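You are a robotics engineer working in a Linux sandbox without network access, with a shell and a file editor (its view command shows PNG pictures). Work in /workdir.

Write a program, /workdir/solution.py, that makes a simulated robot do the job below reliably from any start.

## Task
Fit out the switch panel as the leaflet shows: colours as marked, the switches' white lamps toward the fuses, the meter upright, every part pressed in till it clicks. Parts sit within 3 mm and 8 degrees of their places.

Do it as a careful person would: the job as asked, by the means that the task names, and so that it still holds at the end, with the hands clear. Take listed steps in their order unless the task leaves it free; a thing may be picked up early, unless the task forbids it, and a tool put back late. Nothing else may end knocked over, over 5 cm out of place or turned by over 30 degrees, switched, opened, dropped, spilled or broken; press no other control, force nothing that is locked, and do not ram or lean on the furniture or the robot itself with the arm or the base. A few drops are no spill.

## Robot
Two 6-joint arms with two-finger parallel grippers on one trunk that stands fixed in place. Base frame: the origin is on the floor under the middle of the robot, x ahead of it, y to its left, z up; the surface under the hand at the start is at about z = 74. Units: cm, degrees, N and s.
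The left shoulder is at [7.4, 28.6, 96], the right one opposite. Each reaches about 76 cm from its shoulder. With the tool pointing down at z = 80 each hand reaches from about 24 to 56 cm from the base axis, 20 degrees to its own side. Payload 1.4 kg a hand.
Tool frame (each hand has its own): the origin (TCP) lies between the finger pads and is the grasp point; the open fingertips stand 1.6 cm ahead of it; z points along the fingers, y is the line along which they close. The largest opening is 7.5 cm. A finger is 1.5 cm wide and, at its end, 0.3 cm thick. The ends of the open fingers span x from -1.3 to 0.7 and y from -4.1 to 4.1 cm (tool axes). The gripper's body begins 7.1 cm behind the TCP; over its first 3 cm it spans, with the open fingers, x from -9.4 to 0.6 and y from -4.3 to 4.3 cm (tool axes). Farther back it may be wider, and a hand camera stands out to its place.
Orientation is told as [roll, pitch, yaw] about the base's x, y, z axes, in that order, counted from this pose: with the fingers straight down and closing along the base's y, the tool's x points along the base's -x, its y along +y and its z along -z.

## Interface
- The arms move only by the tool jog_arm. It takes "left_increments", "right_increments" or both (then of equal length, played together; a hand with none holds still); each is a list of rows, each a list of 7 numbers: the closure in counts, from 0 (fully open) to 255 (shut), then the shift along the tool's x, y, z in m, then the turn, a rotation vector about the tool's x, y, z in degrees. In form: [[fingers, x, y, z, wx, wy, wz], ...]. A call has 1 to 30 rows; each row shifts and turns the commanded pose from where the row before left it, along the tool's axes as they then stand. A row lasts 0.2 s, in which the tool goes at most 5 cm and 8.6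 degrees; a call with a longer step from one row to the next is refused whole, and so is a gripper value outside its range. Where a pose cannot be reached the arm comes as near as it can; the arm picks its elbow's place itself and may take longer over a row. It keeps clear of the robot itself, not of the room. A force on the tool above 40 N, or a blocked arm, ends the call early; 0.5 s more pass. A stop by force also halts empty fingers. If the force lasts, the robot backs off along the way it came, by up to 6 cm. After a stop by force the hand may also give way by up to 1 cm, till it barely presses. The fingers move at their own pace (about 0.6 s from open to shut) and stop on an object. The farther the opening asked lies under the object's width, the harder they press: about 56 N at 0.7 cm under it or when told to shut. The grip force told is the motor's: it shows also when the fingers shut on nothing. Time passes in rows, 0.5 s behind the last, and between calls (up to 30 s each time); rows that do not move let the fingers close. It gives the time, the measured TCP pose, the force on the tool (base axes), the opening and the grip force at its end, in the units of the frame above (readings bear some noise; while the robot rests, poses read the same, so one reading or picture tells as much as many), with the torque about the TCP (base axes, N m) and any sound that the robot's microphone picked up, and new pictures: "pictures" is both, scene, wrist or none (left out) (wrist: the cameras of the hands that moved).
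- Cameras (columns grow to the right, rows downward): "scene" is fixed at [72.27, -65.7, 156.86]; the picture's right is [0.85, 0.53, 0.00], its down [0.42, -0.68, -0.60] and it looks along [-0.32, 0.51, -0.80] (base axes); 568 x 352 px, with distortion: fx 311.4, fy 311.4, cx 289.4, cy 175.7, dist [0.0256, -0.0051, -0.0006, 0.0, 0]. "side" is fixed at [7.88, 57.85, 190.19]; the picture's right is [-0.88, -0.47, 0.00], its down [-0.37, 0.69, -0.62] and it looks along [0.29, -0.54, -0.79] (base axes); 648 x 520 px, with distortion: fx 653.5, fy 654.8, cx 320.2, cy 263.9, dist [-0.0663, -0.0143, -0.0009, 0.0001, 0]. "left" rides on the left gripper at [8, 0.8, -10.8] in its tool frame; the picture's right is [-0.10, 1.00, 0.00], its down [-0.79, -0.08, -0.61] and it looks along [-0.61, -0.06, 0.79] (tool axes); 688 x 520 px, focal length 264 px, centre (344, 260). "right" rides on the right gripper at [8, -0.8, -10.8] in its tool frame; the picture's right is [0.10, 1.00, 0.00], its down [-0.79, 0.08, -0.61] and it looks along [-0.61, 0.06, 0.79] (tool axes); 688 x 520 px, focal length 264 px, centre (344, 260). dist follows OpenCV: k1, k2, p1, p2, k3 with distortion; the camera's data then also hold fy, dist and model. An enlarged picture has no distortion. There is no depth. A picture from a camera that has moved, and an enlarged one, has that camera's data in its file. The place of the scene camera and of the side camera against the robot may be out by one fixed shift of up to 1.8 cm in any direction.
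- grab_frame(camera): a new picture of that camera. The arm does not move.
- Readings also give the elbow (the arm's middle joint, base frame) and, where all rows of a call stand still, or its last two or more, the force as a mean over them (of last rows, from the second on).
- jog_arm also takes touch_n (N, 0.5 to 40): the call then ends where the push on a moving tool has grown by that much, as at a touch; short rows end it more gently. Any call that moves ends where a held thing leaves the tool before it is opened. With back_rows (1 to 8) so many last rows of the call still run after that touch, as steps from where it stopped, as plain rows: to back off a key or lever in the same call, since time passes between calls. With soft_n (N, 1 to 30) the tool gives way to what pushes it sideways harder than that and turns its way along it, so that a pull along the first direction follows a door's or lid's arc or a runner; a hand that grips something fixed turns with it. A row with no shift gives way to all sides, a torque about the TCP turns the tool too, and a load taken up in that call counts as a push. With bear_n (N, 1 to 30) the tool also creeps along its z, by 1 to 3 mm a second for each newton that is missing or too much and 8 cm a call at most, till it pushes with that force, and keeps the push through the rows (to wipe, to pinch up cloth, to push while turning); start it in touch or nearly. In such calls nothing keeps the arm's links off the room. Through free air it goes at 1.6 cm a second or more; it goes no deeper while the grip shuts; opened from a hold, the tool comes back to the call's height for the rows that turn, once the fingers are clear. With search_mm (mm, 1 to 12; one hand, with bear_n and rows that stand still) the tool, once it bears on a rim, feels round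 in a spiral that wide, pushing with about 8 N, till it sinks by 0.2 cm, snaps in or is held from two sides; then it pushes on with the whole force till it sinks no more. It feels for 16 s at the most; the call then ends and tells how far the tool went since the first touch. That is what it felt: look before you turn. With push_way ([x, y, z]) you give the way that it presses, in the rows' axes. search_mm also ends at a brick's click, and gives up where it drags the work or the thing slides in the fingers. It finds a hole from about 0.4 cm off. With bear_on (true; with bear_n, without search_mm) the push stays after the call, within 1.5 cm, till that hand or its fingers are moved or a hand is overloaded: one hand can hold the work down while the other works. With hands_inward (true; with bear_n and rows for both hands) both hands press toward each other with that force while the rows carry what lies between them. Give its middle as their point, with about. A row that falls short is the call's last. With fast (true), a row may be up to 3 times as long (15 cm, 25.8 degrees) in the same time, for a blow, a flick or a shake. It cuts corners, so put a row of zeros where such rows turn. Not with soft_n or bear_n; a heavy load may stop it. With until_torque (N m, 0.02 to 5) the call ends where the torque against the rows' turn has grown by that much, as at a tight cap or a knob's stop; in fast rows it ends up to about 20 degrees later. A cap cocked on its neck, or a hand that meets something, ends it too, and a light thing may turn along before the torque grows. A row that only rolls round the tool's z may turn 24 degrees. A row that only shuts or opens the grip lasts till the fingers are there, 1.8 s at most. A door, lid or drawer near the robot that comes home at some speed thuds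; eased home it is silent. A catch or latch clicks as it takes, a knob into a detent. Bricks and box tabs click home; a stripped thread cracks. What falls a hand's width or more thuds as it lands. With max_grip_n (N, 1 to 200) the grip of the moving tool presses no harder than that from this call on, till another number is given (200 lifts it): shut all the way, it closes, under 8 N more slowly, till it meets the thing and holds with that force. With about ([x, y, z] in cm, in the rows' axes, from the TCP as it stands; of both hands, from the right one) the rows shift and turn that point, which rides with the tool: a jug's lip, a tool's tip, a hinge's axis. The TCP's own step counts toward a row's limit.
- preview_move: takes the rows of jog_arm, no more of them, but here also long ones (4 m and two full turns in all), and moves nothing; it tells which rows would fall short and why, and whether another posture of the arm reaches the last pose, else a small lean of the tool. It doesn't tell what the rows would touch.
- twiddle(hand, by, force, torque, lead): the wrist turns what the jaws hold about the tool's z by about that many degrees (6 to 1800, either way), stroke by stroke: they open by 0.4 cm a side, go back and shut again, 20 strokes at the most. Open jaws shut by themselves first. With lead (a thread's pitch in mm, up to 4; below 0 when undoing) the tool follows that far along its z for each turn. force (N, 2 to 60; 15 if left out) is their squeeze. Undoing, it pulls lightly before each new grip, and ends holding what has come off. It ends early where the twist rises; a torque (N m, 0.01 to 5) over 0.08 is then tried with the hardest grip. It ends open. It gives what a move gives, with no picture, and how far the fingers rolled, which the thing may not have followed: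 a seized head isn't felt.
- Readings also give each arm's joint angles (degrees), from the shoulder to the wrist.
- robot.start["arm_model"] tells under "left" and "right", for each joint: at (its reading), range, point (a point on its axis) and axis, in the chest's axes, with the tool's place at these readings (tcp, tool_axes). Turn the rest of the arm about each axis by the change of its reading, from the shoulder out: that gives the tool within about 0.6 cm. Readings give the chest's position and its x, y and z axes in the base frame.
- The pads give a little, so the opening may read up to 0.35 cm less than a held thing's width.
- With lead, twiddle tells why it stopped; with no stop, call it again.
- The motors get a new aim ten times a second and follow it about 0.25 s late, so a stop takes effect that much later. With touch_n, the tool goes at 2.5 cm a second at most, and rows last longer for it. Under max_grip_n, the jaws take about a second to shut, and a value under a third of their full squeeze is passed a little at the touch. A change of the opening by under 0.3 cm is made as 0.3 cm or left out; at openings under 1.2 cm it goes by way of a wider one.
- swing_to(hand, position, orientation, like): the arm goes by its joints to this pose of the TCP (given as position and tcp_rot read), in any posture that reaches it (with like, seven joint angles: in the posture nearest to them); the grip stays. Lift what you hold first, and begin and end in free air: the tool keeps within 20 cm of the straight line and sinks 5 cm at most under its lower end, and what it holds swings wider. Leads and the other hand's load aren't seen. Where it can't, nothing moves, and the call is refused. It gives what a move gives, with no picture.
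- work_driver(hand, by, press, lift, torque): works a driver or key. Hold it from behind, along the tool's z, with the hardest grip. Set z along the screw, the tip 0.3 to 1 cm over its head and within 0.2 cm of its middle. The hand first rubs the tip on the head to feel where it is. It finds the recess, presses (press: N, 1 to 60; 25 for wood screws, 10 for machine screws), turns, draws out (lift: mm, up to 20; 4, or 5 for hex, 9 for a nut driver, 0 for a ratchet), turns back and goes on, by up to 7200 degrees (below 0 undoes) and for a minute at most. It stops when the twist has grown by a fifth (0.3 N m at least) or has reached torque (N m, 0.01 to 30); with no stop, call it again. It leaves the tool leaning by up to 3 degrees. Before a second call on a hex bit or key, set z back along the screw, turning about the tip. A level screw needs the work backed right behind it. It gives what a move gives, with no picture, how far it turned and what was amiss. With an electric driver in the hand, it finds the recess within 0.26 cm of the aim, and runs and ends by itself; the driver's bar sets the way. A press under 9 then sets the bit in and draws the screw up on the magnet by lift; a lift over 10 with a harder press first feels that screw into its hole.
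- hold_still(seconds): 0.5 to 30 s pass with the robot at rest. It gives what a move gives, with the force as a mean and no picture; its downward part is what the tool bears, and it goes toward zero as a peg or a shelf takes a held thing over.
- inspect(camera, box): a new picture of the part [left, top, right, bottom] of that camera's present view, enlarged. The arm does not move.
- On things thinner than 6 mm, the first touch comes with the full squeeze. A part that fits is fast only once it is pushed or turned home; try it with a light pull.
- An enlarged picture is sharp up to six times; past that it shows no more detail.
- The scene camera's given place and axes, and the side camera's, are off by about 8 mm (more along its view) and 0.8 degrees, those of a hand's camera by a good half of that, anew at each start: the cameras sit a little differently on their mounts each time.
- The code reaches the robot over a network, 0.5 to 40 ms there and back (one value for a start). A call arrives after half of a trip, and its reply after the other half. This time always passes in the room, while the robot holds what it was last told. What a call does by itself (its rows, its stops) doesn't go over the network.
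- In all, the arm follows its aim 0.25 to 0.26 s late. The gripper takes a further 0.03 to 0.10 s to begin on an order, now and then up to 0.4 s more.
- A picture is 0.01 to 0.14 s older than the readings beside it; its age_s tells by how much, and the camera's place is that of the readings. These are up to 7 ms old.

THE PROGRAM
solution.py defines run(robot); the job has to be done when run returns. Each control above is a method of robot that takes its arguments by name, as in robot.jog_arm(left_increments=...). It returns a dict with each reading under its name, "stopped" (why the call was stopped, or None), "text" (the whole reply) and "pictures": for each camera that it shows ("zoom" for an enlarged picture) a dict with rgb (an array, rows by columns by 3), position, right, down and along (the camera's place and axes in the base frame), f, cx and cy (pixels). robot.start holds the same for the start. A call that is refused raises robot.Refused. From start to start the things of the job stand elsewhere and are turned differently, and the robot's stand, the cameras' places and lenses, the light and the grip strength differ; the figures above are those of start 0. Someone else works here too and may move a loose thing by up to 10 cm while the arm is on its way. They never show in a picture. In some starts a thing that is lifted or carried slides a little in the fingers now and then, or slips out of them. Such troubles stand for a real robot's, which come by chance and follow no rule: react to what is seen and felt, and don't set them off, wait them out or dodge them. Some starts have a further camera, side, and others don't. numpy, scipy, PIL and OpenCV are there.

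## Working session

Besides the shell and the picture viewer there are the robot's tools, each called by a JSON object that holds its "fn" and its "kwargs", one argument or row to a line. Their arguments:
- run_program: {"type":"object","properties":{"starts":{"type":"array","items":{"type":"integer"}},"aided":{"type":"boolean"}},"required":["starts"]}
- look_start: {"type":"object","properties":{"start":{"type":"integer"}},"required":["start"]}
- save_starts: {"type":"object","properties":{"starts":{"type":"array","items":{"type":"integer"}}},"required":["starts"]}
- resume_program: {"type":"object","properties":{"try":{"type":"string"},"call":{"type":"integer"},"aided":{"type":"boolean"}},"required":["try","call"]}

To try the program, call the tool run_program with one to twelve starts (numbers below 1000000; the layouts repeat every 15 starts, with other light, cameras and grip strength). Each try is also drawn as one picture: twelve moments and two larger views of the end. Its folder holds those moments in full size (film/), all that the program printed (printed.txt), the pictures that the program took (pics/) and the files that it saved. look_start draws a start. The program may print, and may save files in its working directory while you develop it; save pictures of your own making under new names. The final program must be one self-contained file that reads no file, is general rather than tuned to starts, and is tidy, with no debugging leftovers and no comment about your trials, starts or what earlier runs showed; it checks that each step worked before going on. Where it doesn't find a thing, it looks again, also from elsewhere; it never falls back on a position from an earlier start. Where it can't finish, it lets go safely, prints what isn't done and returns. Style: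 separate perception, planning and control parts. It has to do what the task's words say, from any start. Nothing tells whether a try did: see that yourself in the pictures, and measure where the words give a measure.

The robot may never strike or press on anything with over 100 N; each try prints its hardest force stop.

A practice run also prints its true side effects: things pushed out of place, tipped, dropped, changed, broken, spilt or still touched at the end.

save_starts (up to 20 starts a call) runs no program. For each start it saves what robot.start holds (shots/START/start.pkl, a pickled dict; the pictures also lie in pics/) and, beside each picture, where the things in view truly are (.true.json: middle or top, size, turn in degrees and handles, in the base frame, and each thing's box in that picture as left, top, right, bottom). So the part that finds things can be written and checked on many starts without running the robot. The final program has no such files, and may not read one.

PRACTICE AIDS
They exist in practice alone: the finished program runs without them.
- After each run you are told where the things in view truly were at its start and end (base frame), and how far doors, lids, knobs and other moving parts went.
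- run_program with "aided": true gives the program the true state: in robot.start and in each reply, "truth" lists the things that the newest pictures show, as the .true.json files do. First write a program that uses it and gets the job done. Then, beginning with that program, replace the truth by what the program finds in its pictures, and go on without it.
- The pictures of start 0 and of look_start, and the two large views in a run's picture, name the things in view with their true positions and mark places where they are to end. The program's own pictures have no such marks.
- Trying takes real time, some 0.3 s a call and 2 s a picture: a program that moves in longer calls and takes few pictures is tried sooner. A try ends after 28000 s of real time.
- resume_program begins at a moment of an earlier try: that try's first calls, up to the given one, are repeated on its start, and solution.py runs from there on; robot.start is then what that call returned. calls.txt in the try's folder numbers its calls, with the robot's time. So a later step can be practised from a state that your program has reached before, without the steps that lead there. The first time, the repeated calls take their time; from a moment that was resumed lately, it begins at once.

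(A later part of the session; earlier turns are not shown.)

```bash
cd /workdir && cat src/a_geometry.py src/b_kinematics.py src/c_models.py src/d_catalogue.py
```

```text
"""Fits out the switch panel: fuses, fuse cover, switches, volt meter, power outlet, master key.

Units are cm, degrees and N. Poses are 4x4 matrices; most helpers also take stacks of them.
The file has these parts: geometry, the arms' kinematics, models of the things, perception,
planning, control, and the job itself.
"""
import itertools

import cv2
import numpy as np
from scipy.linalg import block_diag
from scipy.ndimage import gaussian_filter1d
from scipy.optimize import least_squares
from scipy.spatial import ConvexHull
from scipy.spatial.transform import Rotation

# =============================================================================================
# Geometry
# =============================================================================================

EX, EY, EZ = np.eye(3)


def unit(v):
    v = np.asarray(v, float)
    return v / np.maximum(np.linalg.norm(v, axis=-1, keepdims=True), 1e-12)


def rot(vector):
    """Rotation matrices of rotation vectors in degrees."""
    v = np.radians(np.asarray(vector, float))
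    angle = np.linalg.norm(v, axis=-1)[..., None, None]
    k = np.cross(np.eye(3), unit(v)[..., None, :])
    return np.eye(3) + np.sin(angle) * k + (1 - np.cos(angle)) * (k @ k)


def rotvec(matrix):
    return np.degrees(Rotation.from_matrix(matrix).as_rotvec())


def pose(rotation=np.eye(3), position=(0, 0, 0)):
    rotation, position = np.asarray(rotation, float), np.asarray(position, float)
    out = np.zeros(np.broadcast_shapes(rotation.shape[:-2], position.shape[:-1]) + (4, 4))
    out[..., :3, :3], out[..., :3, 3], out[..., 3, 3] = rotation, position, 1
    return out


def shift(position):
    return pose(position=position)


def turn(axis, angle):
    return pose(rot(np.asarray(angle, float)[..., None] * axis))


def inv(T):
    back = np.swapaxes(T[..., :3, :3], -1, -2)
    return pose(back, -(back @ T[..., :3, 3:])[..., 0])


def apply(T, points):
    """Points (n, 3), or one point, carried by the pose or by each pose of a stack."""
    points = np.asarray(points, float)
    if points.ndim == 1:
        return T[..., :3, :3] @ points + T[..., :3, 3]
    return points @ np.swapaxes(T[..., :3, :3], -1, -2) + T[..., None, :3, 3]


def nudge(twist):
    """Pose of a rotation vector and a shift, six numbers in all."""
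    twist = np.asarray(twist, float)
    return pose(rot(twist[..., :3]), twist[..., 3:])


def twist_of(T):
    return np.concatenate([rotvec(T[..., :3, :3]), T[..., :3, 3]], axis=-1)


def about(point, T):
    """The motion T, carried out about a point."""
    return shift(point) @ T @ shift(-np.asarray(point, float))


def angle_between(a, b):
    return np.degrees(np.arccos(np.clip(np.sum(unit(a) * unit(b), axis=-1), -1, 1)))


def align(a, b):
    """Smallest rotation that takes direction a to direction b."""
    axis = np.cross(a, b)
    if np.linalg.norm(axis) < 1e-9 and np.ndim(axis) == 1:
        axis = np.cross(a, EX if abs(unit(a)[0]) < 0.9 else EY)
    return rot(unit(axis) * angle_between(a, b)[..., None])


def heading(v):
    return np.degrees(np.arctan2(v[..., 1], v[..., 0]))


def ramp(value, low, high):
    """0 at low, 1 at high, and constant beyond them."""
    return np.clip((value - low) / (high - low), 0, 1)


def corners(low, high):
    return np.array(list(itertools.product(*zip(low, high))), float)
# =============================================================================================
# Kinematics
# =============================================================================================

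HANDS = ("left", "right")
SIDE = {"left": 1.0, "right": -1.0}
TOOL_DOWN = np.diag([-1.0, 1.0, -1.0])

# Six joints a side, both sides counted alike: azimuth, shoulder, elbow, wrist pitch, yaw, roll.
JOINT_AXES = np.array([EZ, EY, EY, EY, -EZ, EX])
JOINT_ORIGINS = np.array([[0, 0, 0], [2, 0, 0], [0, 0, 26.4], [24.5, 0, 6], [7.4, 0, 0], [0, 0, 0]])
JOINT_ZERO = np.array([0, 0, 90, 0, 0, 0.0])
JOINT_LOW = np.array([-148, -88, 25, -88, -88, -118.0])      # the elbow is kept bent
JOINT_HIGH = np.array([148, 118, 175, 88, 88, 118.0])
STRAIGHT_ELBOW = np.degrees(np.arctan2(6, 24.5))
FLANGE = pose(rot([0, 90, 0]), [16.63, 0, -4.4])
LINK_MASSES = ((1, [0, 0, 13], 1.47), (2, [12, 0, 5.4], 0.98), (3, [6, 0, 2.5], 0.47),
               (4, [3.5, 0, 0], 0.4), (5, [7.6, 0, -0.9], 0.75))
GIVE = np.array([0, 0.05, 0.05, 0.35, 0.4, 0.4])          # degrees a N m, behind the encoders


def links(q):
    """Frames of the six links and of the tool, from the arm's foot."""
    q = np.asarray(q, float) - JOINT_ZERO
    frames, T = [], np.eye(4)
    for j in range(6):
        T = T @ pose(rot(q[..., j, None] * JOINT_AXES[j]), JOINT_ORIGINS[j])
        frames.append(T)
    return frames + [T @ FLANGE]


def solve_joints(T):
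    """Joint angles, elbow up, for tool poses from the arm's foot; NaN where out of reach."""
    wrist = T @ inv(FLANGE)
    centre = wrist[..., :3, 3]
    azimuth = heading(centre)
    R = rot(-azimuth[..., None] * EZ) @ wrist[..., :3, :3]
    yaw = np.arcsin(np.clip(-R[..., 1, 0], -1, 1))
    pitch = np.arctan2(-R[..., 2, 0], R[..., 0, 0])
    roll = np.arctan2(-R[..., 1, 2], R[..., 1, 1])
    out = np.hypot(centre[..., 0], centre[..., 1]) - 2 - 7.4 * np.cos(pitch)
    up = centre[..., 2] + 7.4 * np.sin(pitch)
    upper, fore = 26.4, np.hypot(24.5, 6)
    cosine = (out ** 2 + up ** 2 - upper ** 2 - fore ** 2) / (2 * upper * fore)
    bend = np.arccos(np.where(np.abs(cosine) <= 1, cosine, np.nan))
    shoulder = np.degrees(np.arctan2(out, up)
                          - np.arctan2(fore * np.sin(bend), upper + fore * np.cos(bend)))
    elbow = np.degrees(bend) + STRAIGHT_ELBOW
    return np.stack([azimuth, shoulder, elbow, np.degrees(pitch) - shoulder - elbow + 90,
                     np.degrees(yaw), np.degrees(roll)], axis=-1)


def jacobian(frames, point):
    """Turn and shift (rad, cm) of a point that rides on the tool, for a radian of each joint."""
    axes = np.stack([frames[j][..., :3, :3] @ JOINT_AXES[j] for j in range(6)], axis=-2)
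    arms = np.stack([point - frames[j][..., :3, 3] for j in range(6)], axis=-2)
    return np.swapaxes(np.concatenate([axes, np.cross(axes, arms)], axis=-1), -1, -2)


def gravity_torque(q):
    frames = links(q)
    torque = np.zeros(np.shape(q))
    for link, centre, mass in LINK_MASSES:
        lift = jacobian(frames, apply(frames[link], centre))[..., 5, :link + 1]
        torque[..., :link + 1] -= 0.0981 * mass * lift
    return torque


def joint_margin(q):
    """Degrees left to the nearest joint limit; -1 if unreachable."""
    return np.nan_to_num(np.minimum(q - JOINT_LOW, JOINT_HIGH - q).min(axis=-1), nan=-1)


def reading_pose(reply, hand):
    rotation = Rotation.from_euler("xyz", reply[hand + "_tcp_rot"], degrees=True).as_matrix()
    return pose(rotation @ TOOL_DOWN, reply[hand + "_position"])


def camera_pose(picture):
    axes = np.array([picture["right"], picture["down"], picture["along"]], float).T
    return pose(Rotation.from_matrix(axes).as_matrix(), picture["position"])


class Chain:
    """One arm: where its readings say it is, and where it truly is once calibrated."""

    # Spread of the unknowns: the foot's pose, the joints' zeros, the camera's pose on the hand.
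    SPREAD = np.array([0.4, 1.2, 0.5] + [1.0] * 3 + [0.5, 1, 1, 3, 2, 3] + [0.4] * 3 + [0.5] * 3)

    def __init__(self, start, hand):
        self.hand = hand
        points = np.array(start["arm_model"][hand]["point"])
        chest = np.round(start["chest position"], 1)
        self.foot = shift(chest + [points[0, 0], points[0, 1], points[1, 2]])
        self.given_mount = inv(reading_pose(start, hand)) @ camera_pose(start["pictures"][hand])
        self.fingertips = []        # pairs of a point on the tool and its ray in the camera
        self.set_errors(np.zeros(18))

    def set_errors(self, errors):
        self.errors = errors
        self.base = self.foot @ nudge(errors[:6])
        self.zeros = errors[6:12]
        self.mount = self.given_mount @ nudge(errors[12:])

    def read_joints(self, reply):
        """The joint readings, refined by the tool's position, which is told more finely."""
        q = np.array(reply[self.hand + "_joint angles"], float)[[0, 1, 3, 4, 5, 6]]
        q[4] -= 90
        if self.hand == "left":
            q *= [-1, 1, 1, 1, -1, -1]
        frames = links(q)
        J = np.radians(jacobian(frames, frames[-1][:3, 3])[3:])
        miss = np.array(reply[self.hand + "_position"]) - apply(self.foot, frames[-1][:3, 3])
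        return q + J.T @ np.linalg.solve(J @ J.T + 0.1 * np.eye(3), miss)

    def nominal(self, q):
        """The tool's pose as the robot itself reckons it."""
        return self.foot @ links(q)[-1]

    def frames(self, q):
        return [self.base @ T for T in links(q + self.zeros + GIVE * gravity_torque(q))]

    def tool(self, q):
        return self.frames(q)[-1]

    def joints_for(self, T):
        q = solve_joints(inv(self.base) @ T) - self.zeros
        return q - GIVE * gravity_torque(q)
# =============================================================================================
# Models of the things
# =============================================================================================


class Prism:
    """A convex outline drawn up from one height to another. Without thickness it is a print."""

    def __init__(self, colour, outline, bottom, top, bevel=0.0):
        self.colour, self.bottom, self.top, self.bevel = colour, bottom, top, bevel
        self.outline = np.asarray(outline, float)
        self.flat = bottom == top
        ring = np.c_[self.outline, np.zeros(len(outline))]
        self.vertices = np.r_[ring + bottom * EZ, ring + top * EZ]
        self.sides = unit(np.cross(np.roll(ring, -1, axis=0) - ring, EZ))
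        self.planes = np.r_[np.c_[self.sides, -np.sum(self.sides * ring, axis=1)],
                            [[0, 0, -1, bottom], [0, 0, 1, -top]]]

    def edges(self):
        """The ends of each edge's core line, and the normals of the faces that meet there."""
        count = len(self.sides)
        before = np.roll(self.sides, 1, axis=0)
        inward = (self.sides + before) / (1 + np.sum(self.sides * before, axis=1, keepdims=True))
        low = self.vertices[:count] - self.bevel * (inward - EZ)
        high = self.vertices[count:] - self.bevel * (inward + EZ)
        for i in range(count):
            j = (i + 1) % count
            if self.flat:
                yield high[i], high[j], self.sides[i] + 1e3 * EZ, self.sides[i] - 1e3 * EZ
            else:
                yield high[i], high[j], self.sides[i], EZ
                yield low[i], low[j], self.sides[i], -EZ
                yield low[i], high[i], self.sides[i], before[i]


def block(colour, width, depth, bottom, top, at=(0, 0), bevel=0.0):
    outline = np.array([[-1, -1], [1, -1], [1, 1], [-1, 1]]) * [width / 2, depth / 2]
    return Prism(colour, outline + at, bottom, top, bevel)


def disc(colour, diameter, bottom, top, at=(0, 0), bevel=0.0):
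    angles = np.radians(np.arange(0, 360, 9))
    outline = diameter / 2 * np.c_[np.cos(angles), np.sin(angles)]
    return Prism(colour, outline + at, bottom, top, bevel)


def frame(colour, width, depth, wall, bottom, top):
    return ([block(colour, width, wall, bottom, top, (0, s * (depth - wall) / 2)) for s in (-1, 1)]
            + [block(colour, wall, depth, bottom, top, (s * (width - wall) / 2, 0)) for s in (-1, 1)])


class Shape:
    """A stack of prisms, with points spread along its edges for fitting it to pictures."""

    def __init__(self, prisms, spacing=0.16):
        self.prisms = prisms
        self.solids = [prism for prism in prisms if not prism.flat]
        self.vertices = np.concatenate([prism.vertices for prism in self.solids])
        self.low, self.high = self.vertices.min(axis=0), self.vertices.max(axis=0)
        self.centre = (self.low + self.high) / 2
        self.radius = np.linalg.norm(self.vertices - self.centre, axis=1).max()
        rows = []
        for number, prism in enumerate(prisms):
            for start, end, first, second in prism.edges():
                length = np.linalg.norm(end - start)
                count = int(np.clip(length / spacing, 1, 24))
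                for part in (np.arange(count) + 1) / (count + 1):
                    rows.append([*start + part * (end - start), *unit(end - start), *first, *second,
                                 prism.bevel, number])
        rows = np.array(rows)
        self.core, self.along, self.first, self.second = np.split(rows[:, :12], 4, axis=1)
        self.bevel, self.owner = rows[:, 12], rows[:, 13].astype(int)
        self.colour = np.array([prism.colour for prism in prisms])[self.owner]
        self.printed = np.array([prism.flat for prism in prisms])[self.owner]


def ray_entry(planes, eye, points, grown=0.0):
    """Share of the way from the eye to each point at which a convex body is met; inf if never."""
    start = planes[:, :3] @ eye + planes[:, 3] - grown
    slope = (points - eye) @ planes[:, :3].T
    slope[np.abs(slope) < 1e-9] = 1e-9
    share = -start / slope
    near = np.where(slope < 0, share, 0).max(axis=1, initial=0)
    far = np.where(slope > 0, share, np.inf).min(axis=1)
    return np.where(near < far, near, np.inf)


def moved_planes(T, planes):
    normals = planes[:, :3] @ T[:3, :3].T
    return np.c_[normals, planes[:, 3] - normals @ T[:3, 3]]


def hull_planes(points):
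    return np.unique(np.round(ConvexHull(points).equations, 5), axis=0)


def rest_pose(shape, down):
    """The shape on a level top, centred over the origin, on its stable face nearest to down."""
    planes = hull_planes(shape.vertices)
    face = planes[np.argmax(planes[:, :3] @ unit(down))]
    T = pose(align(face[:3], -EZ), [0, 0, -face[3]])
    return shift(-apply(T, shape.centre) * [1, 1, 0]) @ T
# The panel's frame: origin in the middle of its face, x along it, y toward the fuses, z up.
# A part's frame: origin in the middle of the end that goes in first, axes as the panel's.

TABLE = 74.0
PANEL_HEIGHT = 3.8
RAIL_HEIGHT = 0.95
COLUMNS = (-10.5, -6.5, -2.5, 1.5)
SWITCH_COLOURS = ("yellow", "blue", "green", "red")
FUSE_COLOURS = ("orange", "red", "blue", "yellow")
SWITCH_ROW, FUSE_ROW = -2.0, 4.0
COVER_AT, METER_AT, OUTLET_AT, KEY_AT = (-4.5, FUSE_ROW), (8.8, 3.6), (10.6, -2.0), (5.8, -2.0)


def panel_shape():
    arc = np.radians(np.arange(0, 91, 30))
    outline = [0.57 * np.c_[np.cos(arc + k * np.pi / 2), np.sin(arc + k * np.pi / 2)]
               + np.multiply(signs, [12.92, 6.22])
               for k, signs in enumerate([(1, 1), (-1, 1), (-1, -1), (1, -1)])]
    prisms = [Prism("black", np.concatenate(outline), 0.18 - PANEL_HEIGHT, 0),
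              block("hole", 15.4, 1.4, 0, RAIL_HEIGHT, COVER_AT),
              block("hole", 1.245, 0.845, 0, 0, KEY_AT), block("hole", 4.445, 2.445, 0, 0, METER_AT),
              disc("hole", 2.845, 0, 0, OUTLET_AT)]
    for x, switch, fuse in zip(COLUMNS, SWITCH_COLOURS, FUSE_COLOURS):
        prisms += [block("hole", 2.045, 3.645, 0, 0, (x, SWITCH_ROW)),
                   block("hole", 1.945, 0.545, RAIL_HEIGHT, RAIL_HEIGHT, (x, FUSE_ROW)),
                   block(switch, 2.43, 0.43, 0.02, 0.02, (x, -4.6)),
                   block(fuse, 0.84, 0.84, 0.02, 0.02, (x - 0.9, 2.0))]
    return Shape(prisms, spacing=0.25)


def fuse_shape(colour):
    blades = [block("metal", 0.53, 0.02, 0, 0.67, (x, 0)) for x in (-0.475, 0.475)]
    return Shape([block(colour, 1.9, 0.5, 0.67, 1.9, bevel=0.06)] + blades, spacing=0.09)


def switch_shape(colour):
    return Shape([block(colour, 2.0, 3.6, 0, 2.0, bevel=0.11),
                  block("black", 2.4, 4.2, 1.98, 2.31, bevel=0.1),
                  block(colour, 1.96, 3.4, 2.3, 3.5, bevel=0.2),
                  block("white", 1.17, 0.83, 3.51, 3.51, (0, 0.955))])


def meter_shape():
    scale = [block(colour, 1.24, 0.45, 2.83, 2.83, (x, 0.65))
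             for colour, x in (("red", -1.24), ("yellow", 0), ("green", 1.24))]
    return Shape([block("black", 4.4, 2.4, 0, 1.8, bevel=0.11),
                  block("black", 5.0, 3.0, 1.8, 2.8, bevel=0.12),
                  block("white", 4.45, 2.44, 2.82, 2.82)] + scale)


PANEL = panel_shape()
COVER = Shape(frame("white", 16.08, 2.12, 0.29, 0, 0.38) + frame("white", 16.0, 2.03, 0.28, 2.35, 2.38))
OUTLET = Shape([disc("black", 2.8, 0, 1.94, bevel=0.1), disc("black", 3.6, 1.94, 3.0),
                disc("metal", 2.39, 3.0, 3.0), disc("black", 1.95, 3.01, 3.01)])
KEY = Shape([block("red", 3.0, 0.66, 1.9, 3.8, bevel=0.17), disc("red", 2.0, 1.6, 1.9),
             block("red", 1.19, 0.79, 0, 1.6, bevel=0.08)])
WOODEN_BLOCK = Shape([block("timber", 19.0, 5.0, 0, 1.7), block("hole", 1.3, 0.9, 1.7, 1.7, (7, 0))]
                     + [block("hole", 2.0, 0.6, 1.7, 1.7, (x, 0)) for x in (-7, -3.5, 0, 3.5)], 0.25)

LEAFLET = Shape([Prism("white", [[-9.65, 0], [9.65, 0], [0, 26.5]], -21, 21)], spacing=0.8)


class Kind:
    """A part: its shape, how it may lie, and where and how it goes into the panel.

    rests are the directions that may point down; on the first few, steady, it may be set down.
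    jaws are its axes along which it can be gripped, and turns the turns that leave it alike.
    It starts to go in at the height mouth, is home depth lower, and its fit is plug wide.
    """

    def __init__(self, name, shape, at, mouth, depth, plug, rests, steady, jaws, turns=(0, 180),
                 solids=None, squeeze=30, over=False):
        self.name, self.shape, self.colour = name, shape, shape.prisms[0].colour
        self.mouth, self.depth, self.plug = shift([*at, mouth]), depth, np.array(plug)
        self.seat = self.mouth @ shift(-depth * EZ)
        self.rests = [rest_pose(shape, down) for down in rests]
        self.steady = self.rests[:steady]
        self.jaws, self.turns = jaws, turn(EZ, np.array(turns))
        self.marked = len(turns) == 1
        self.solids, self.squeeze = solids or shape.solids, squeeze
        self.over = over        # it goes over a rail instead of into a hole
        self.hull = hull_planes(shape.vertices)
        self.corners = shape.vertices[ConvexHull(shape.vertices).vertices]


FUSES = [Kind(colour + " fuse", fuse_shape(colour), (x, FUSE_ROW), RAIL_HEIGHT, 0.8, (1.9, 0.5),
              [EY, EX, EZ], 1, (EX, EY)) for colour, x in zip(FUSE_COLOURS, COLUMNS)]
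FUSE_COVER = Kind("fuse cover", COVER, COVER_AT, RAIL_HEIGHT, RAIL_HEIGHT, (15.4, 1.4),
                  [-EZ, EY, EZ], 2, (EY, EZ), solids=[block("white", 16.0, 2.06, 0, 2.38)],
                  squeeze=15, over=True)
SWITCHES = [Kind(colour + " switch", switch_shape(colour), (x, SWITCH_ROW), 0, 1.98, (2.0, 3.6),
                 [-EZ, (1, 0, -0.1), (-1, 0, -0.1), (0, 1, -0.15), (0, -1, -0.15), EZ], 3,
                 (EX, EY, EZ), turns=(0,)) for colour, x in zip(SWITCH_COLOURS, COLUMNS)]
VOLT_METER = Kind("volt meter", meter_shape(), METER_AT, 0, 1.8, (4.4, 2.4),
                  [-EZ, (0, 1, -0.15), (0, -1, -0.15), (1, 0, -0.15), (-1, 0, -0.15), EZ], 3,
                  (EX, EY, EZ), turns=(0,))
POWER_OUTLET = Kind("power outlet", OUTLET, OUTLET_AT, 0, 1.94, (2.8, 2.8),
                    [-EZ, (0, 1, -0.2), EZ], 2, (EX,), turns=range(0, 360, 20))
MASTER_KEY = Kind("master key", KEY, KEY_AT, 0, 1.6, (1.2, 0.8),
                  [(0, 1, 0.35), (0, 1, -0.35), EX, EZ, -EZ], 1, (EX, EY))
PARTS = [*FUSES, FUSE_COVER, *SWITCHES, VOLT_METER, POWER_OUTLET, MASTER_KEY]   # the leaflet's order


# The hand, in the tool's frame. A finger's outline as x, z, and its thickness at each z.
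FINGER_OUTLINE = np.array([[0.6, -7.1], [0.6, 1.58], [-0.48, 1.58], [-1.65, 0], [-3.3, -2], [-5, -4],
                           [-9.4, -5.6], [-9.4, -7.1]])
FINGER_THICKNESS = ([-7.1, -5.5, -3.5, -1.5, 0, 1.58], [2.35, 2.35, 1.45, 0.75, 0.42, 0.28])
PALM = corners([-9.4, -4.6, -10.1], [0.6, 4.6, -7.1])
TIP = np.array([0.06, 0, 1.58])
WIDEST = 7.5


def finger_points(outline, opening):
    """Points on the inner and outer faces of the two fingers."""
    x, z = outline.T
    thickness = np.interp(z, *FINGER_THICKNESS)
    return [np.concatenate([np.c_[x, side * (opening / 2 + share * thickness), z] for share in (0, 1)])
            for side in (-1, 1)]


def hand_blinds(tool, opening):
    """The fingers and the palm as convex bodies."""
    tips = finger_points(np.r_[FINGER_OUTLINE[1:6], [[0.6, -4]]], opening)
    roots = finger_points(np.r_[FINGER_OUTLINE[[0, 5, 6, 7]], [[0.6, -4]]], opening)
    return [moved_planes(tool, hull_planes(points)) for points in tips + roots + [PALM]]


def dense_outline():
    points = []
    for start, end in zip(FINGER_OUTLINE[:-1], FINGER_OUTLINE[1:]):
        share = 0.0
        while share < 1:
            points.append(start + share * (end - start))
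            share += np.interp(points[-1][1], [-5, 0], [1.6, 0.45]) / np.linalg.norm(end - start)
    return np.array(points + [[-0.3, 0.5], [-0.8, -0.7], [-1.3, -2], [-2, -3.5]])


def doubted(balls):
    """Balls that allow for more doubt the farther they lie from the fingertips."""
    distance = np.linalg.norm((balls[:, :3] - TIP)[:, ::2], axis=1)
    return np.c_[balls[:, :3], balls[:, 3] + 0.04 * np.maximum(distance - 0.6, 0)]


FINGER_BALLS = doubted(np.array([[*point, 0] for points in finger_points(dense_outline(), 0)
                                 for point in points]))
HAND_BALLS = doubted(np.array(
    [[x, y, -8.6, 1.7] for x in (-8.2, -5.7, -3.2, -0.7) for y in (-3.4, -1.1, 1.1, 3.4)]
    + [[-4.4, 0, z, 3.3] for z in (-12, -14.5, -17, -19.5)]
    + [[x, 0, -12.3, 1.0] for x in (0, 2, 4, 6)]
    + [[*point, 0.3] for point in apply(pose(rot(-37.6 * EY), [8.7, 0, -11.8]),
                                        corners([-1, -1.9, -1], [1, 1.9, 1]))]))
LINK_BALLS = {1: [[0, 0, z, 4.5] for z in (8, 14, 20, 26)],
              2: [[x, 0, 6, 4.2] for x in (0, 6, 12, 18, 24.5)],
              3: [[3.5, 0, 0, 4], [7.4, 0, 0, 3.8], [7.4, 0, 4, 3.6], [7.4, 0, 7, 3.6]]}


def hand_balls(opening):
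    """The hand as points with radii, at one opening or at each of several."""
    sides = np.r_[np.repeat([-0.5, 0.5], len(FINGER_BALLS) // 2), np.zeros(len(HAND_BALLS))]
    return np.r_[FINGER_BALLS, HAND_BALLS] + np.multiply.outer(opening, np.outer(sides, [0, 1, 0, 0]))


def carried(T, balls):
    balls = np.asarray(balls, float)
    points = apply(T, balls[..., :3])
    return np.concatenate([points, np.broadcast_to(balls[..., 3:], points.shape[:-1] + (1,))], -1)


def link_balls(frames):
    return np.concatenate([carried(frames[link], balls) for link, balls in LINK_BALLS.items()], -2)
```

```bash
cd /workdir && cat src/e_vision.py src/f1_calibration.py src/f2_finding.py
```

```text
# =============================================================================================
# Perception: pictures, colours, and the fitting of shapes
# =============================================================================================

# Tints, told by log(red / green) and log(blue / green) against the bench's wood:
# direction and its tolerance in degrees, and the strength from which the tint counts.
TINTS = {"red": (0, 28, 0.5), "orange": (-60, 17, 0.45), "yellow": (-90, 11, 0.5),
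         "green": (198, 28, 0.45), "blue": (126, 24, 0.8)}
NEUTRAL = np.array([-0.2, 0.33])
WOOD = np.array([190.0, 152.0, 106.0])


def wood_colour(rgb):
    hsv = cv2.cvtColor(rgb, cv2.COLOR_RGB2HSV)
    wooden = cv2.inRange(hsv, (9, 60, 70), (25, 180, 255)) > 0
    return np.median(rgb[wooden], axis=0) if wooden.mean() > 0.1 else WOOD


def level(colour, logs):
    """A measure that is higher on things of this colour than around them."""
    red, green, blue = np.moveaxis(logs, -1, 0)
    if colour in TINTS:
        way = np.radians(TINTS[colour][0])
        return (red - green) * np.cos(way) + (blue - green) * np.sin(way)
    if colour in ("black", "hole"):
        return -np.maximum(np.maximum(red, green - 0.2), blue - 0.55)
    if colour == "white":
        return np.minimum(np.minimum(red + 0.55, green + 0.35), blue)
    if colour == "timber":
        return 2 * green
    return 2 * (blue - 0.6 * red)


def likeness(colour, logs):
    """From 0 to 1: how surely a pixel has this colour."""
    red, green, blue = np.moveaxis(logs, -1, 0)
    tint = np.stack([red - green, blue - green], axis=-1)
    if colour in TINTS:
        way, tolerance, strength = TINTS[colour]
        off = np.abs((heading(tint) - way + 180) % 360 - 180)
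        return (ramp(level(colour, logs), 0.6 * strength, 1.4 * strength)
                * ramp(off, 1.4 * tolerance, 0.6 * tolerance))
    grey = ramp(np.linalg.norm(tint - NEUTRAL, axis=-1), 0.36, 0.2)
    if colour == "hole":
        return ramp(level(colour, logs), 0.8, 1.3)
    if colour == "black":
        darkness = level(colour, logs)
        return np.maximum(ramp(darkness, 1.0, 1.4), grey * ramp(darkness, 0.3, 0.7))
    if colour == "timber":
        return ramp(np.linalg.norm(tint, axis=-1), 0.25, 0.12) * ramp(green, -0.9, -0.5)
    return grey * (ramp(green, -0.4, 0.0) if colour == "white" else ramp(green, -0.9, -0.5))


class View:
    """A picture, its camera's pose, and the convex bodies that may hide things in it."""

    def __init__(self, rgb, lens, camera, wood, blinds=()):
        self.rgb, self.lens, self.camera, self.wood = rgb, lens, camera, wood
        self.blinds = list(blinds)
        self.eye = camera[:3, 3]
        self.size = np.array(rgb.shape[1::-1])

    def with_blinds(self, blinds):
        return View(self.rgb, self.lens, self.camera, self.wood, self.blinds + list(blinds))

    def logs(self, rgb):
        return np.log(rgb + 12.0) - np.log(self.wood + 12.0)

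    def project(self, points):
        local = apply(inv(self.camera), points)
        return local[..., :2] / np.maximum(local[..., 2:], 1e-3) * self.lens[0, 0] + self.lens[:2, 2]

    def rays(self, pixels):
        flat = (np.asarray(pixels, float) - self.lens[:2, 2]) / self.lens[0, 0]
        return unit(np.concatenate([flat, np.ones_like(flat[..., :1])], -1) @ self.camera[:3, :3].T)

    def on_level(self, pixels, height):
        """Where these pixels' rays meet a level plane."""
        rays = self.rays(pixels)
        return self.eye + rays * ((height - self.eye[2]) / np.minimum(rays[..., 2:], -1e-3))

    def shows(self, points, border=2.0, grown=0.1):
        pixels = self.project(points)
        seen = np.all((pixels > border) & (pixels < self.size - 1 - border), axis=-1)
        for planes in self.blinds:
            seen &= ray_entry(planes, self.eye, points, grown) > 1
        return seen

    def sample(self, pixels):
        pixels = pixels.astype(np.float32)
        if not hasattr(self, "smooth"):
            self.smooth = cv2.GaussianBlur(self.rgb.astype(np.float32), (0, 0), 0.7)
        return cv2.remap(self.smooth, pixels[..., 0], pixels[..., 1], cv2.INTER_LINEAR,
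                         borderMode=cv2.BORDER_REPLICATE)


def outline_points(shape, T, view):
    """The points of the shape's outlines that the view shows, with tangent, outward way, colour."""
    eye = apply(inv(T), view.eye)
    ray = unit(shape.core - eye)
    kept = np.nonzero(np.sum(ray * shape.first, axis=1) * np.sum(ray * shape.second, axis=1) < 0)[0]
    along, owner, colour = shape.along[kept], shape.owner[kept], shape.colour[kept]
    outward = unit(np.cross(along, ray[kept]))
    first, second = shape.first[kept], shape.second[kept]
    outward *= np.sign(np.sum(outward * (first + second), axis=1, keepdims=True))
    face = np.where(np.sum(outward * (first - second), axis=1, keepdims=True) > 0, first, second)
    points = shape.core[kept] + shape.bevel[kept, None] * face
    seen = view.shows(apply(T, points)) & (np.abs(np.sum(along * ray[kept], axis=1)) < 0.99)
    for number, prism in enumerate(shape.prisms):
        if not prism.flat:
            hidden = ray_entry(prism.planes, eye, points, -0.015) < 1
            merged = np.isfinite(ray_entry(prism.planes, eye, points + 0.05 * outward))
            merged &= (colour == prism.colour) & ~shape.printed[kept]
            seen &= (owner == number) | ~(hidden | merged)
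    return points[seen], along[seen], outward[seen], colour[seen]


def find_edges(shape, T, view, reach):
    """Looks across the shape's outlines, up to reach cm to each side, for the picture's edges.

    Gives the outline points, their pixel normals, the pixels found, the pixels per cm there,
    and whether an edge was found.
    """
    points, along, outward, colour = outline_points(shape, T, view)
    if not len(points):
        return points, np.zeros((0, 2)), np.zeros((0, 2)), np.zeros(0), np.zeros(0, bool)
    pixels = view.project(apply(T, points))
    tangent = unit(view.project(apply(T, points + 0.01 * along)) - pixels)
    normal = (view.project(apply(T, points + 0.01 * outward)) - pixels) / 0.01
    normal -= tangent * np.sum(normal * tangent, axis=1, keepdims=True)
    scale, normal = np.linalg.norm(normal, axis=1), unit(normal)
    step = np.maximum(reach * scale / 14, 0.5)
    places = np.arange(-18, 19)
    lines = pixels[:, None] + (step[:, None] * places)[..., None] * normal[:, None]
    rgb = sum(view.sample(lines + side * tangent[:, None]) for side in (-1.5, 0, 1.5)) / 3
    logs = view.logs(rgb)
    levels = np.zeros(rgb.shape[:2])
    for name in set(colour):
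        levels[colour == name] = level(name, logs[colour == name])
    fall = -gaussian_filter1d(levels, 1.6, axis=1, order=1)
    contrast = np.linalg.norm(gaussian_filter1d(rgb, 1.4, axis=1, order=1), axis=2)
    merit = np.sqrt(np.clip(fall, 0, None) * contrast) * np.exp(-0.5 * (places / 14) ** 2)
    rough = merit.argmax(axis=1)
    best = np.where(np.abs(places - places[rough, None]) <= 3, contrast, -1).argmax(axis=1)
    best = np.clip(best, 1, len(places) - 2)
    rows = np.arange(len(points))
    before, peak, after = (contrast[rows, best + k] for k in (-1, 0, 1))
    fine = np.clip(0.5 * (before - after) / np.minimum(before - 2 * peak + after, -1e-6), -1, 1)
    found = (peak >= np.maximum(before, after)) & (peak > 1.2) & (fall[rows, rough] > 0.02)
    found &= np.abs(places[best]) < 16
    return points, normal, pixels + ((places[best] + fine) * step)[:, None] * normal, scale, found


class Fit:
    """A fitted pose, its information matrix, and the share of the outlines that bear it out."""

    def __init__(self, T, information, share, count):
        self.pose, self.information, self.share, self.count = T, information, share, count


def fit_shape(shape, guess, views, spread, reaches=(0.4, 0.25, 0.12, 0.07, 0.05), expected=None,
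              axes=np.eye(3)):
    """Moves the shape till its outlines lie on the views' edges.

    spread tells how far the pose may lie from the expected one: degrees about the axes, then cm
    along them at the shape's centre. A seventh unknown takes up the swelling of bright or dark
    things by blur, which would otherwise pass for distance.
    """
    expected = guess if expected is None else expected
    basis = block_diag(axes, axes, 1)
    prior = basis @ np.diag(1 / np.r_[spread, 0.5] ** 2) @ basis.T
    T, swelling = guess, 0.0
    for reach in reaches:
        edges = [find_edges(shape, T, view, reach) for view in views]
        for _ in range(3):
            centre = apply(T, shape.centre)
            rows, misses, noises = [], [], []
            for view, (points, normal, pixels, scale, found) in zip(views, edges):
                world = apply(T, points[found])
                local = apply(inv(view.camera), world)
                normal, depth = normal[found], local[:, 2:]
                slope = np.c_[normal, -np.sum(normal * local[:, :2], axis=1) / depth[:, 0]]
                slope = slope * view.lens[0, 0] / depth @ view.camera[:3, :3].T
                rows.append(np.c_[np.radians(np.cross(world - centre, slope)), slope,
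                                  np.ones(len(world))])
                misses.append(np.sum((pixels[found] - view.project(world)) * normal, axis=1))
                noises.append(np.hypot(0.6, (0.008 + reach / 8) * scale[found]))
            rows, misses, noises = map(np.concatenate, (rows, misses, noises))
            misses -= swelling
            weight = 1 / (noises ** 2 + misses ** 2) / 4
            information = rows.T @ (weight[:, None] * rows)
            strayed = np.r_[rotvec(T[:3, :3] @ expected[:3, :3].T),
                            centre - apply(expected, shape.centre), swelling]
            step = np.linalg.solve(information + prior, rows.T @ (weight * misses) - prior @ strayed)
            T, swelling = about(centre, nudge(step[:6])) @ T, swelling + step[6]
    count = sum(len(found) for *_, found in edges)
    coupling = information[:6, 6]
    information = information[:6, :6] - np.outer(coupling, coupling) / (information + prior)[6, 6]
    return Fit(T, information, np.sum(np.abs(misses) < 2 * noises) / max(count, 1), count)


class Patch(View):
    """The part of a view around a point, as a camera aimed at that point would show it."""

    def __init__(self, view, point, radius, density):
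        half = int(radius * density) + 1
        focal = density * np.linalg.norm(point - view.eye)
        axes = align(view.camera[:3, 2], point - view.eye) @ view.camera[:3, :3]
        lens = np.array([[focal, 0, half], [0, focal, half], [0, 0, 1]])
        super().__init__(np.zeros((2 * half + 1,) * 2 + (3,)), lens, pose(axes, view.eye), view.wood)
        grid = np.stack(np.meshgrid(*[np.arange(2 * half + 1)] * 2), axis=-1).reshape(-1, 2)
        points = self.eye + self.rays(grid) * focal / density
        self.rgb = view.sample(view.project(points).reshape(*self.size, 2))
        self.clear = view.shows(points).reshape(self.size).astype(np.float32)
        self.maps = {}

    def likeness(self, colour):
        if colour not in self.maps:
            self.maps[colour] = likeness(colour, self.logs(self.rgb)).astype(np.float32) * self.clear
        return self.maps[colour]

    def paint(self, shape, T):
        """For each colour the pixels where the shape would show it, and the rim around them all."""
        height = apply(inv(T), self.eye)[2]
        names = sorted(set(shape.colour))
        canvas = np.zeros(self.size, np.uint8)
        for prism in sorted(shape.prisms, key=lambda p: (
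                -abs(height - np.clip(height, p.bottom, p.top)), p.flat == (height > p.top))):
            pixels = np.clip(self.project(apply(T, prism.vertices)), -2000, 2000)
            cv2.fillConvexPoly(canvas, cv2.convexHull(np.round(pixels * 8).astype(np.int32)),
                               names.index(prism.colour) + 1, shift=3)
        rim = (cv2.dilate(canvas, np.ones((7, 7))) > 0) & (canvas == 0)
        return {name: canvas == number + 1 for number, name in enumerate(names)}, rim

    def terms(self, shape, T):
        """Pairs of evidence and mask; their products add up to the support for this pose."""
        masks, rim = self.paint(shape, T)
        terms = [(2 * self.likeness(name) - 0.7 * self.clear - 0.3, mask)
                 for name, mask in masks.items()]
        return terms + [(-self.likeness(shape.prisms[0].colour), rim)]

    def support(self, shape, T):
        """How well the colours bear the pose out, from -1 to 1, and the share of it in sight."""
        terms = self.terms(shape, T)
        body = np.any([mask for _, mask in terms[:-1]], axis=0)
        in_sight = self.clear[body].sum()
        total = sum((evidence * self.clear)[mask].sum() for evidence, mask in terms)
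        return total / max(in_sight, 1), in_sight / max(body.sum(), 1)

    def slide(self, shape, T):
        """The level shift of the shape that the colours bear out best, and the support for it."""
        terms = self.terms(shape, T)
        left, top, width, height = cv2.boundingRect(terms[-1][1].astype(np.uint8))
        if not width:
            return -np.inf, T
        window = np.s_[top:top + height, left:left + width]
        total = sum(cv2.matchTemplate(evidence, mask[window].astype(np.float32), cv2.TM_CCORR)
                    for evidence, mask in terms if mask.any())
        _, best, _, corner = cv2.minMaxLoc(total)
        centre = apply(T, shape.centre)
        moved = self.on_level(self.project(centre) + corner - [left, top], centre[2])
        return best, shift(moved - centre) @ T


def patch_for(shape, view, point, slack, fineness=1.0):
    return Patch(view, point, 1.15 * shape.radius + slack, fineness * max(24 / shape.radius, 6))


def rough_poses(shape, rests, view, near, slack, count=4):
    """The likeliest few unlike poses of a shape that rests on a level top close to a point."""
    patch = patch_for(shape, view, near + EZ * (apply(rests[0], shape.centre)[2]), slack)
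    step = 12 if shape.radius < 5 else 4
    tried = []
    for rest, yaw in itertools.product(rests, range(0, 360, step)):
        tried.append(patch.slide(shape, shift(near) @ turn(EZ, yaw) @ rest))
    chosen = []
    for _, T in sorted(tried, key=lambda item: -item[0]):
        if len(chosen) < count and all(np.linalg.norm(rotvec(T[:3, :3].T @ other[:3, :3])) > 2.5 * step
                                       for other in chosen):
            chosen.append(T)
    return chosen
# =============================================================================================
# Perception: calibrating the arms on the panel
# =============================================================================================

JOINT_PLAY = 0.1        # degrees that a joint may lie off its reading by chance


class Sighting:
    """The panel as a hand's camera saw it, and the joint readings that went with it."""

    def __init__(self, chain, q, fit):
        self.chain, self.q = chain, q
        frames = chain.frames(q)
        self.in_camera = inv(frames[-1] @ chain.mount) @ fit.pose
        J = jacobian(frames, apply(fit.pose, PANEL.centre))
        J[3:] = np.radians(J[3:])
        scatter = np.linalg.inv(fit.information + 1e-3 * np.eye(6)) + JOINT_PLAY ** 2 * J @ J.T
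        scatter += np.diag([0.04] * 3 + [0.015] * 3) ** 2
        self.whitening = np.linalg.cholesky(np.linalg.inv(scatter)).T

    def miss(self, panel):
        """How far from the panel the arm, as now calibrated, saw it."""
        seen = self.chain.tool(self.q) @ self.chain.mount @ self.in_camera
        return np.linalg.norm(seen[:3, 3] - panel[:3, 3])


def find_fingertip(view, tool, tip):
    """The camera's ray to a fingertip that stands out against the bench, or None."""
    patch = Patch(view, apply(tool, tip), 1.0, 100)
    patch.clear[:] = 1
    dark = (patch.likeness("black") > 0.5).astype(np.uint8)
    _, labels, stats, _ = cv2.connectedComponentsWithStats(dark)
    if len(stats) != 2 or not dark[-1].any():
        return None
    rows, columns = np.nonzero(dark)
    crest = rows < rows.min() + 8
    if rows.min() < 10 or not 10 < np.ptp(columns[crest]) < 40:
        return None
    ray = patch.rays([columns[crest].mean(), rows.min()])
    return view.camera[:3, :3].T @ ray


def panel_pose(x, y, yaw):
    return pose(rot(yaw * EZ), [x, y, TABLE + PANEL_HEIGHT])


def levelled(panel):
    return panel_pose(*panel[:2, 3], heading(panel[:3, 0]))


def calibrate(sightings, panel):
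    """Sets the arms' errors so that all sightings agree, and gives the panel's pose."""
    chains = list({id(sighting.chain): sighting.chain for sighting in sightings}.values())
    groups = [[s for s in sightings if s.chain is chain] for chain in chains]

    def misses(x):
        panel, out = panel_pose(*x[:3]), []
        for chain, group, errors in zip(chains, groups, np.split(x[3:], len(chains))):
            chain.set_errors(errors)
            seen = (chain.tool(np.array([s.q for s in group])) @ chain.mount
                    @ np.array([s.in_camera for s in group]))
            miss = np.c_[rotvec(seen[:, :3, :3] @ panel[:3, :3].T),
                         apply(seen, PANEL.centre) - apply(panel, PANEL.centre)]
            miss = (np.array([s.whitening for s in group]) @ miss[..., None])[..., 0]
            out += [(miss / (1 + np.mean(miss ** 2, axis=1, keepdims=True) / 9) ** 0.25).ravel(),
                    errors / chain.SPREAD]
            out += [np.cross(apply(inv(chain.mount), tip), ray) / 0.03 for tip, ray in chain.fingertips]
        return np.concatenate(out)

    start = np.concatenate([[*panel[:2, 3], heading(panel[:3, 0])]] + [c.errors for c in chains])
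    best = least_squares(misses, start, method="lm").x
    misses(best)
    return panel_pose(*best[:3])


def most_telling(chain, known, choices):
    """Of these joint angles, the ones at which one more sighting would tell the most."""
    errors, joints = chain.errors, np.concatenate([np.reshape(known, (-1, 6)), choices])
    back = inv(chain.tool(joints) @ chain.mount)
    slopes = []
    for change in np.diag(chain.SPREAD * 0.01):
        chain.set_errors(errors + change)
        slopes.append(twist_of(back @ chain.tool(joints) @ chain.mount) * 100)
    chain.set_errors(errors)
    J = np.stack(slopes, axis=-1) / np.array([0.15] * 3 + [0.06] * 3)[:, None]
    gains = np.swapaxes(J, 1, 2) @ J
    sofar = np.eye(len(errors)) + gains[:len(known)].sum(axis=0)
    return choices[np.argmax(np.linalg.slogdet(sofar + gains[len(known):])[1])]
# =============================================================================================
# Perception: finding things on the bench
# =============================================================================================

MAP_STEP = 0.25
MAP_X, MAP_Y = np.arange(18, 92, MAP_STEP), np.arange(-74, 60, MAP_STEP)


def map_points(height):
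    return np.stack(np.broadcast_arrays(MAP_X[:, None], MAP_Y, height), axis=-1)


def level_map(view, height, blinds=()):
    """The view's colours on a level grid over the bench, and where the view shows that grid."""
    points = map_points(height)
    seen = view.with_blinds(blinds).shows(points.reshape(-1, 3), grown=0.4).reshape(points.shape[:2])
    return view.logs(view.sample(np.clip(view.project(points), -9, 9999))), seen


def find_panel(view):
    """The panel's fit in a wide view, or None."""
    logs, seen = level_map(view, TABLE + PANEL_HEIGHT)
    dark = likeness("black", logs) * seen * (MAP_X[:, None] > 28) * (MAP_X[:, None] < 72)
    dark = cv2.GaussianBlur(dark.astype(np.float32), (0, 0), 5 / MAP_STEP)
    near = map_points(TABLE)[np.unravel_index(dark.argmax(), dark.shape)]
    fits = [fit_shape(PANEL, guess, [view], [5, 5, 8, 3, 3, 3], (1.5, 1, 0.7, 0.4, 0.25, 0.15))
            for guess in rough_poses(PANEL, [shift(PANEL_HEIGHT * EZ)], view, near, 7, count=3)]
    best = max(fits, key=lambda fit: fit.share * (fit.count > 150))
    return best if best.share > 0.5 and best.count > 150 else None
```

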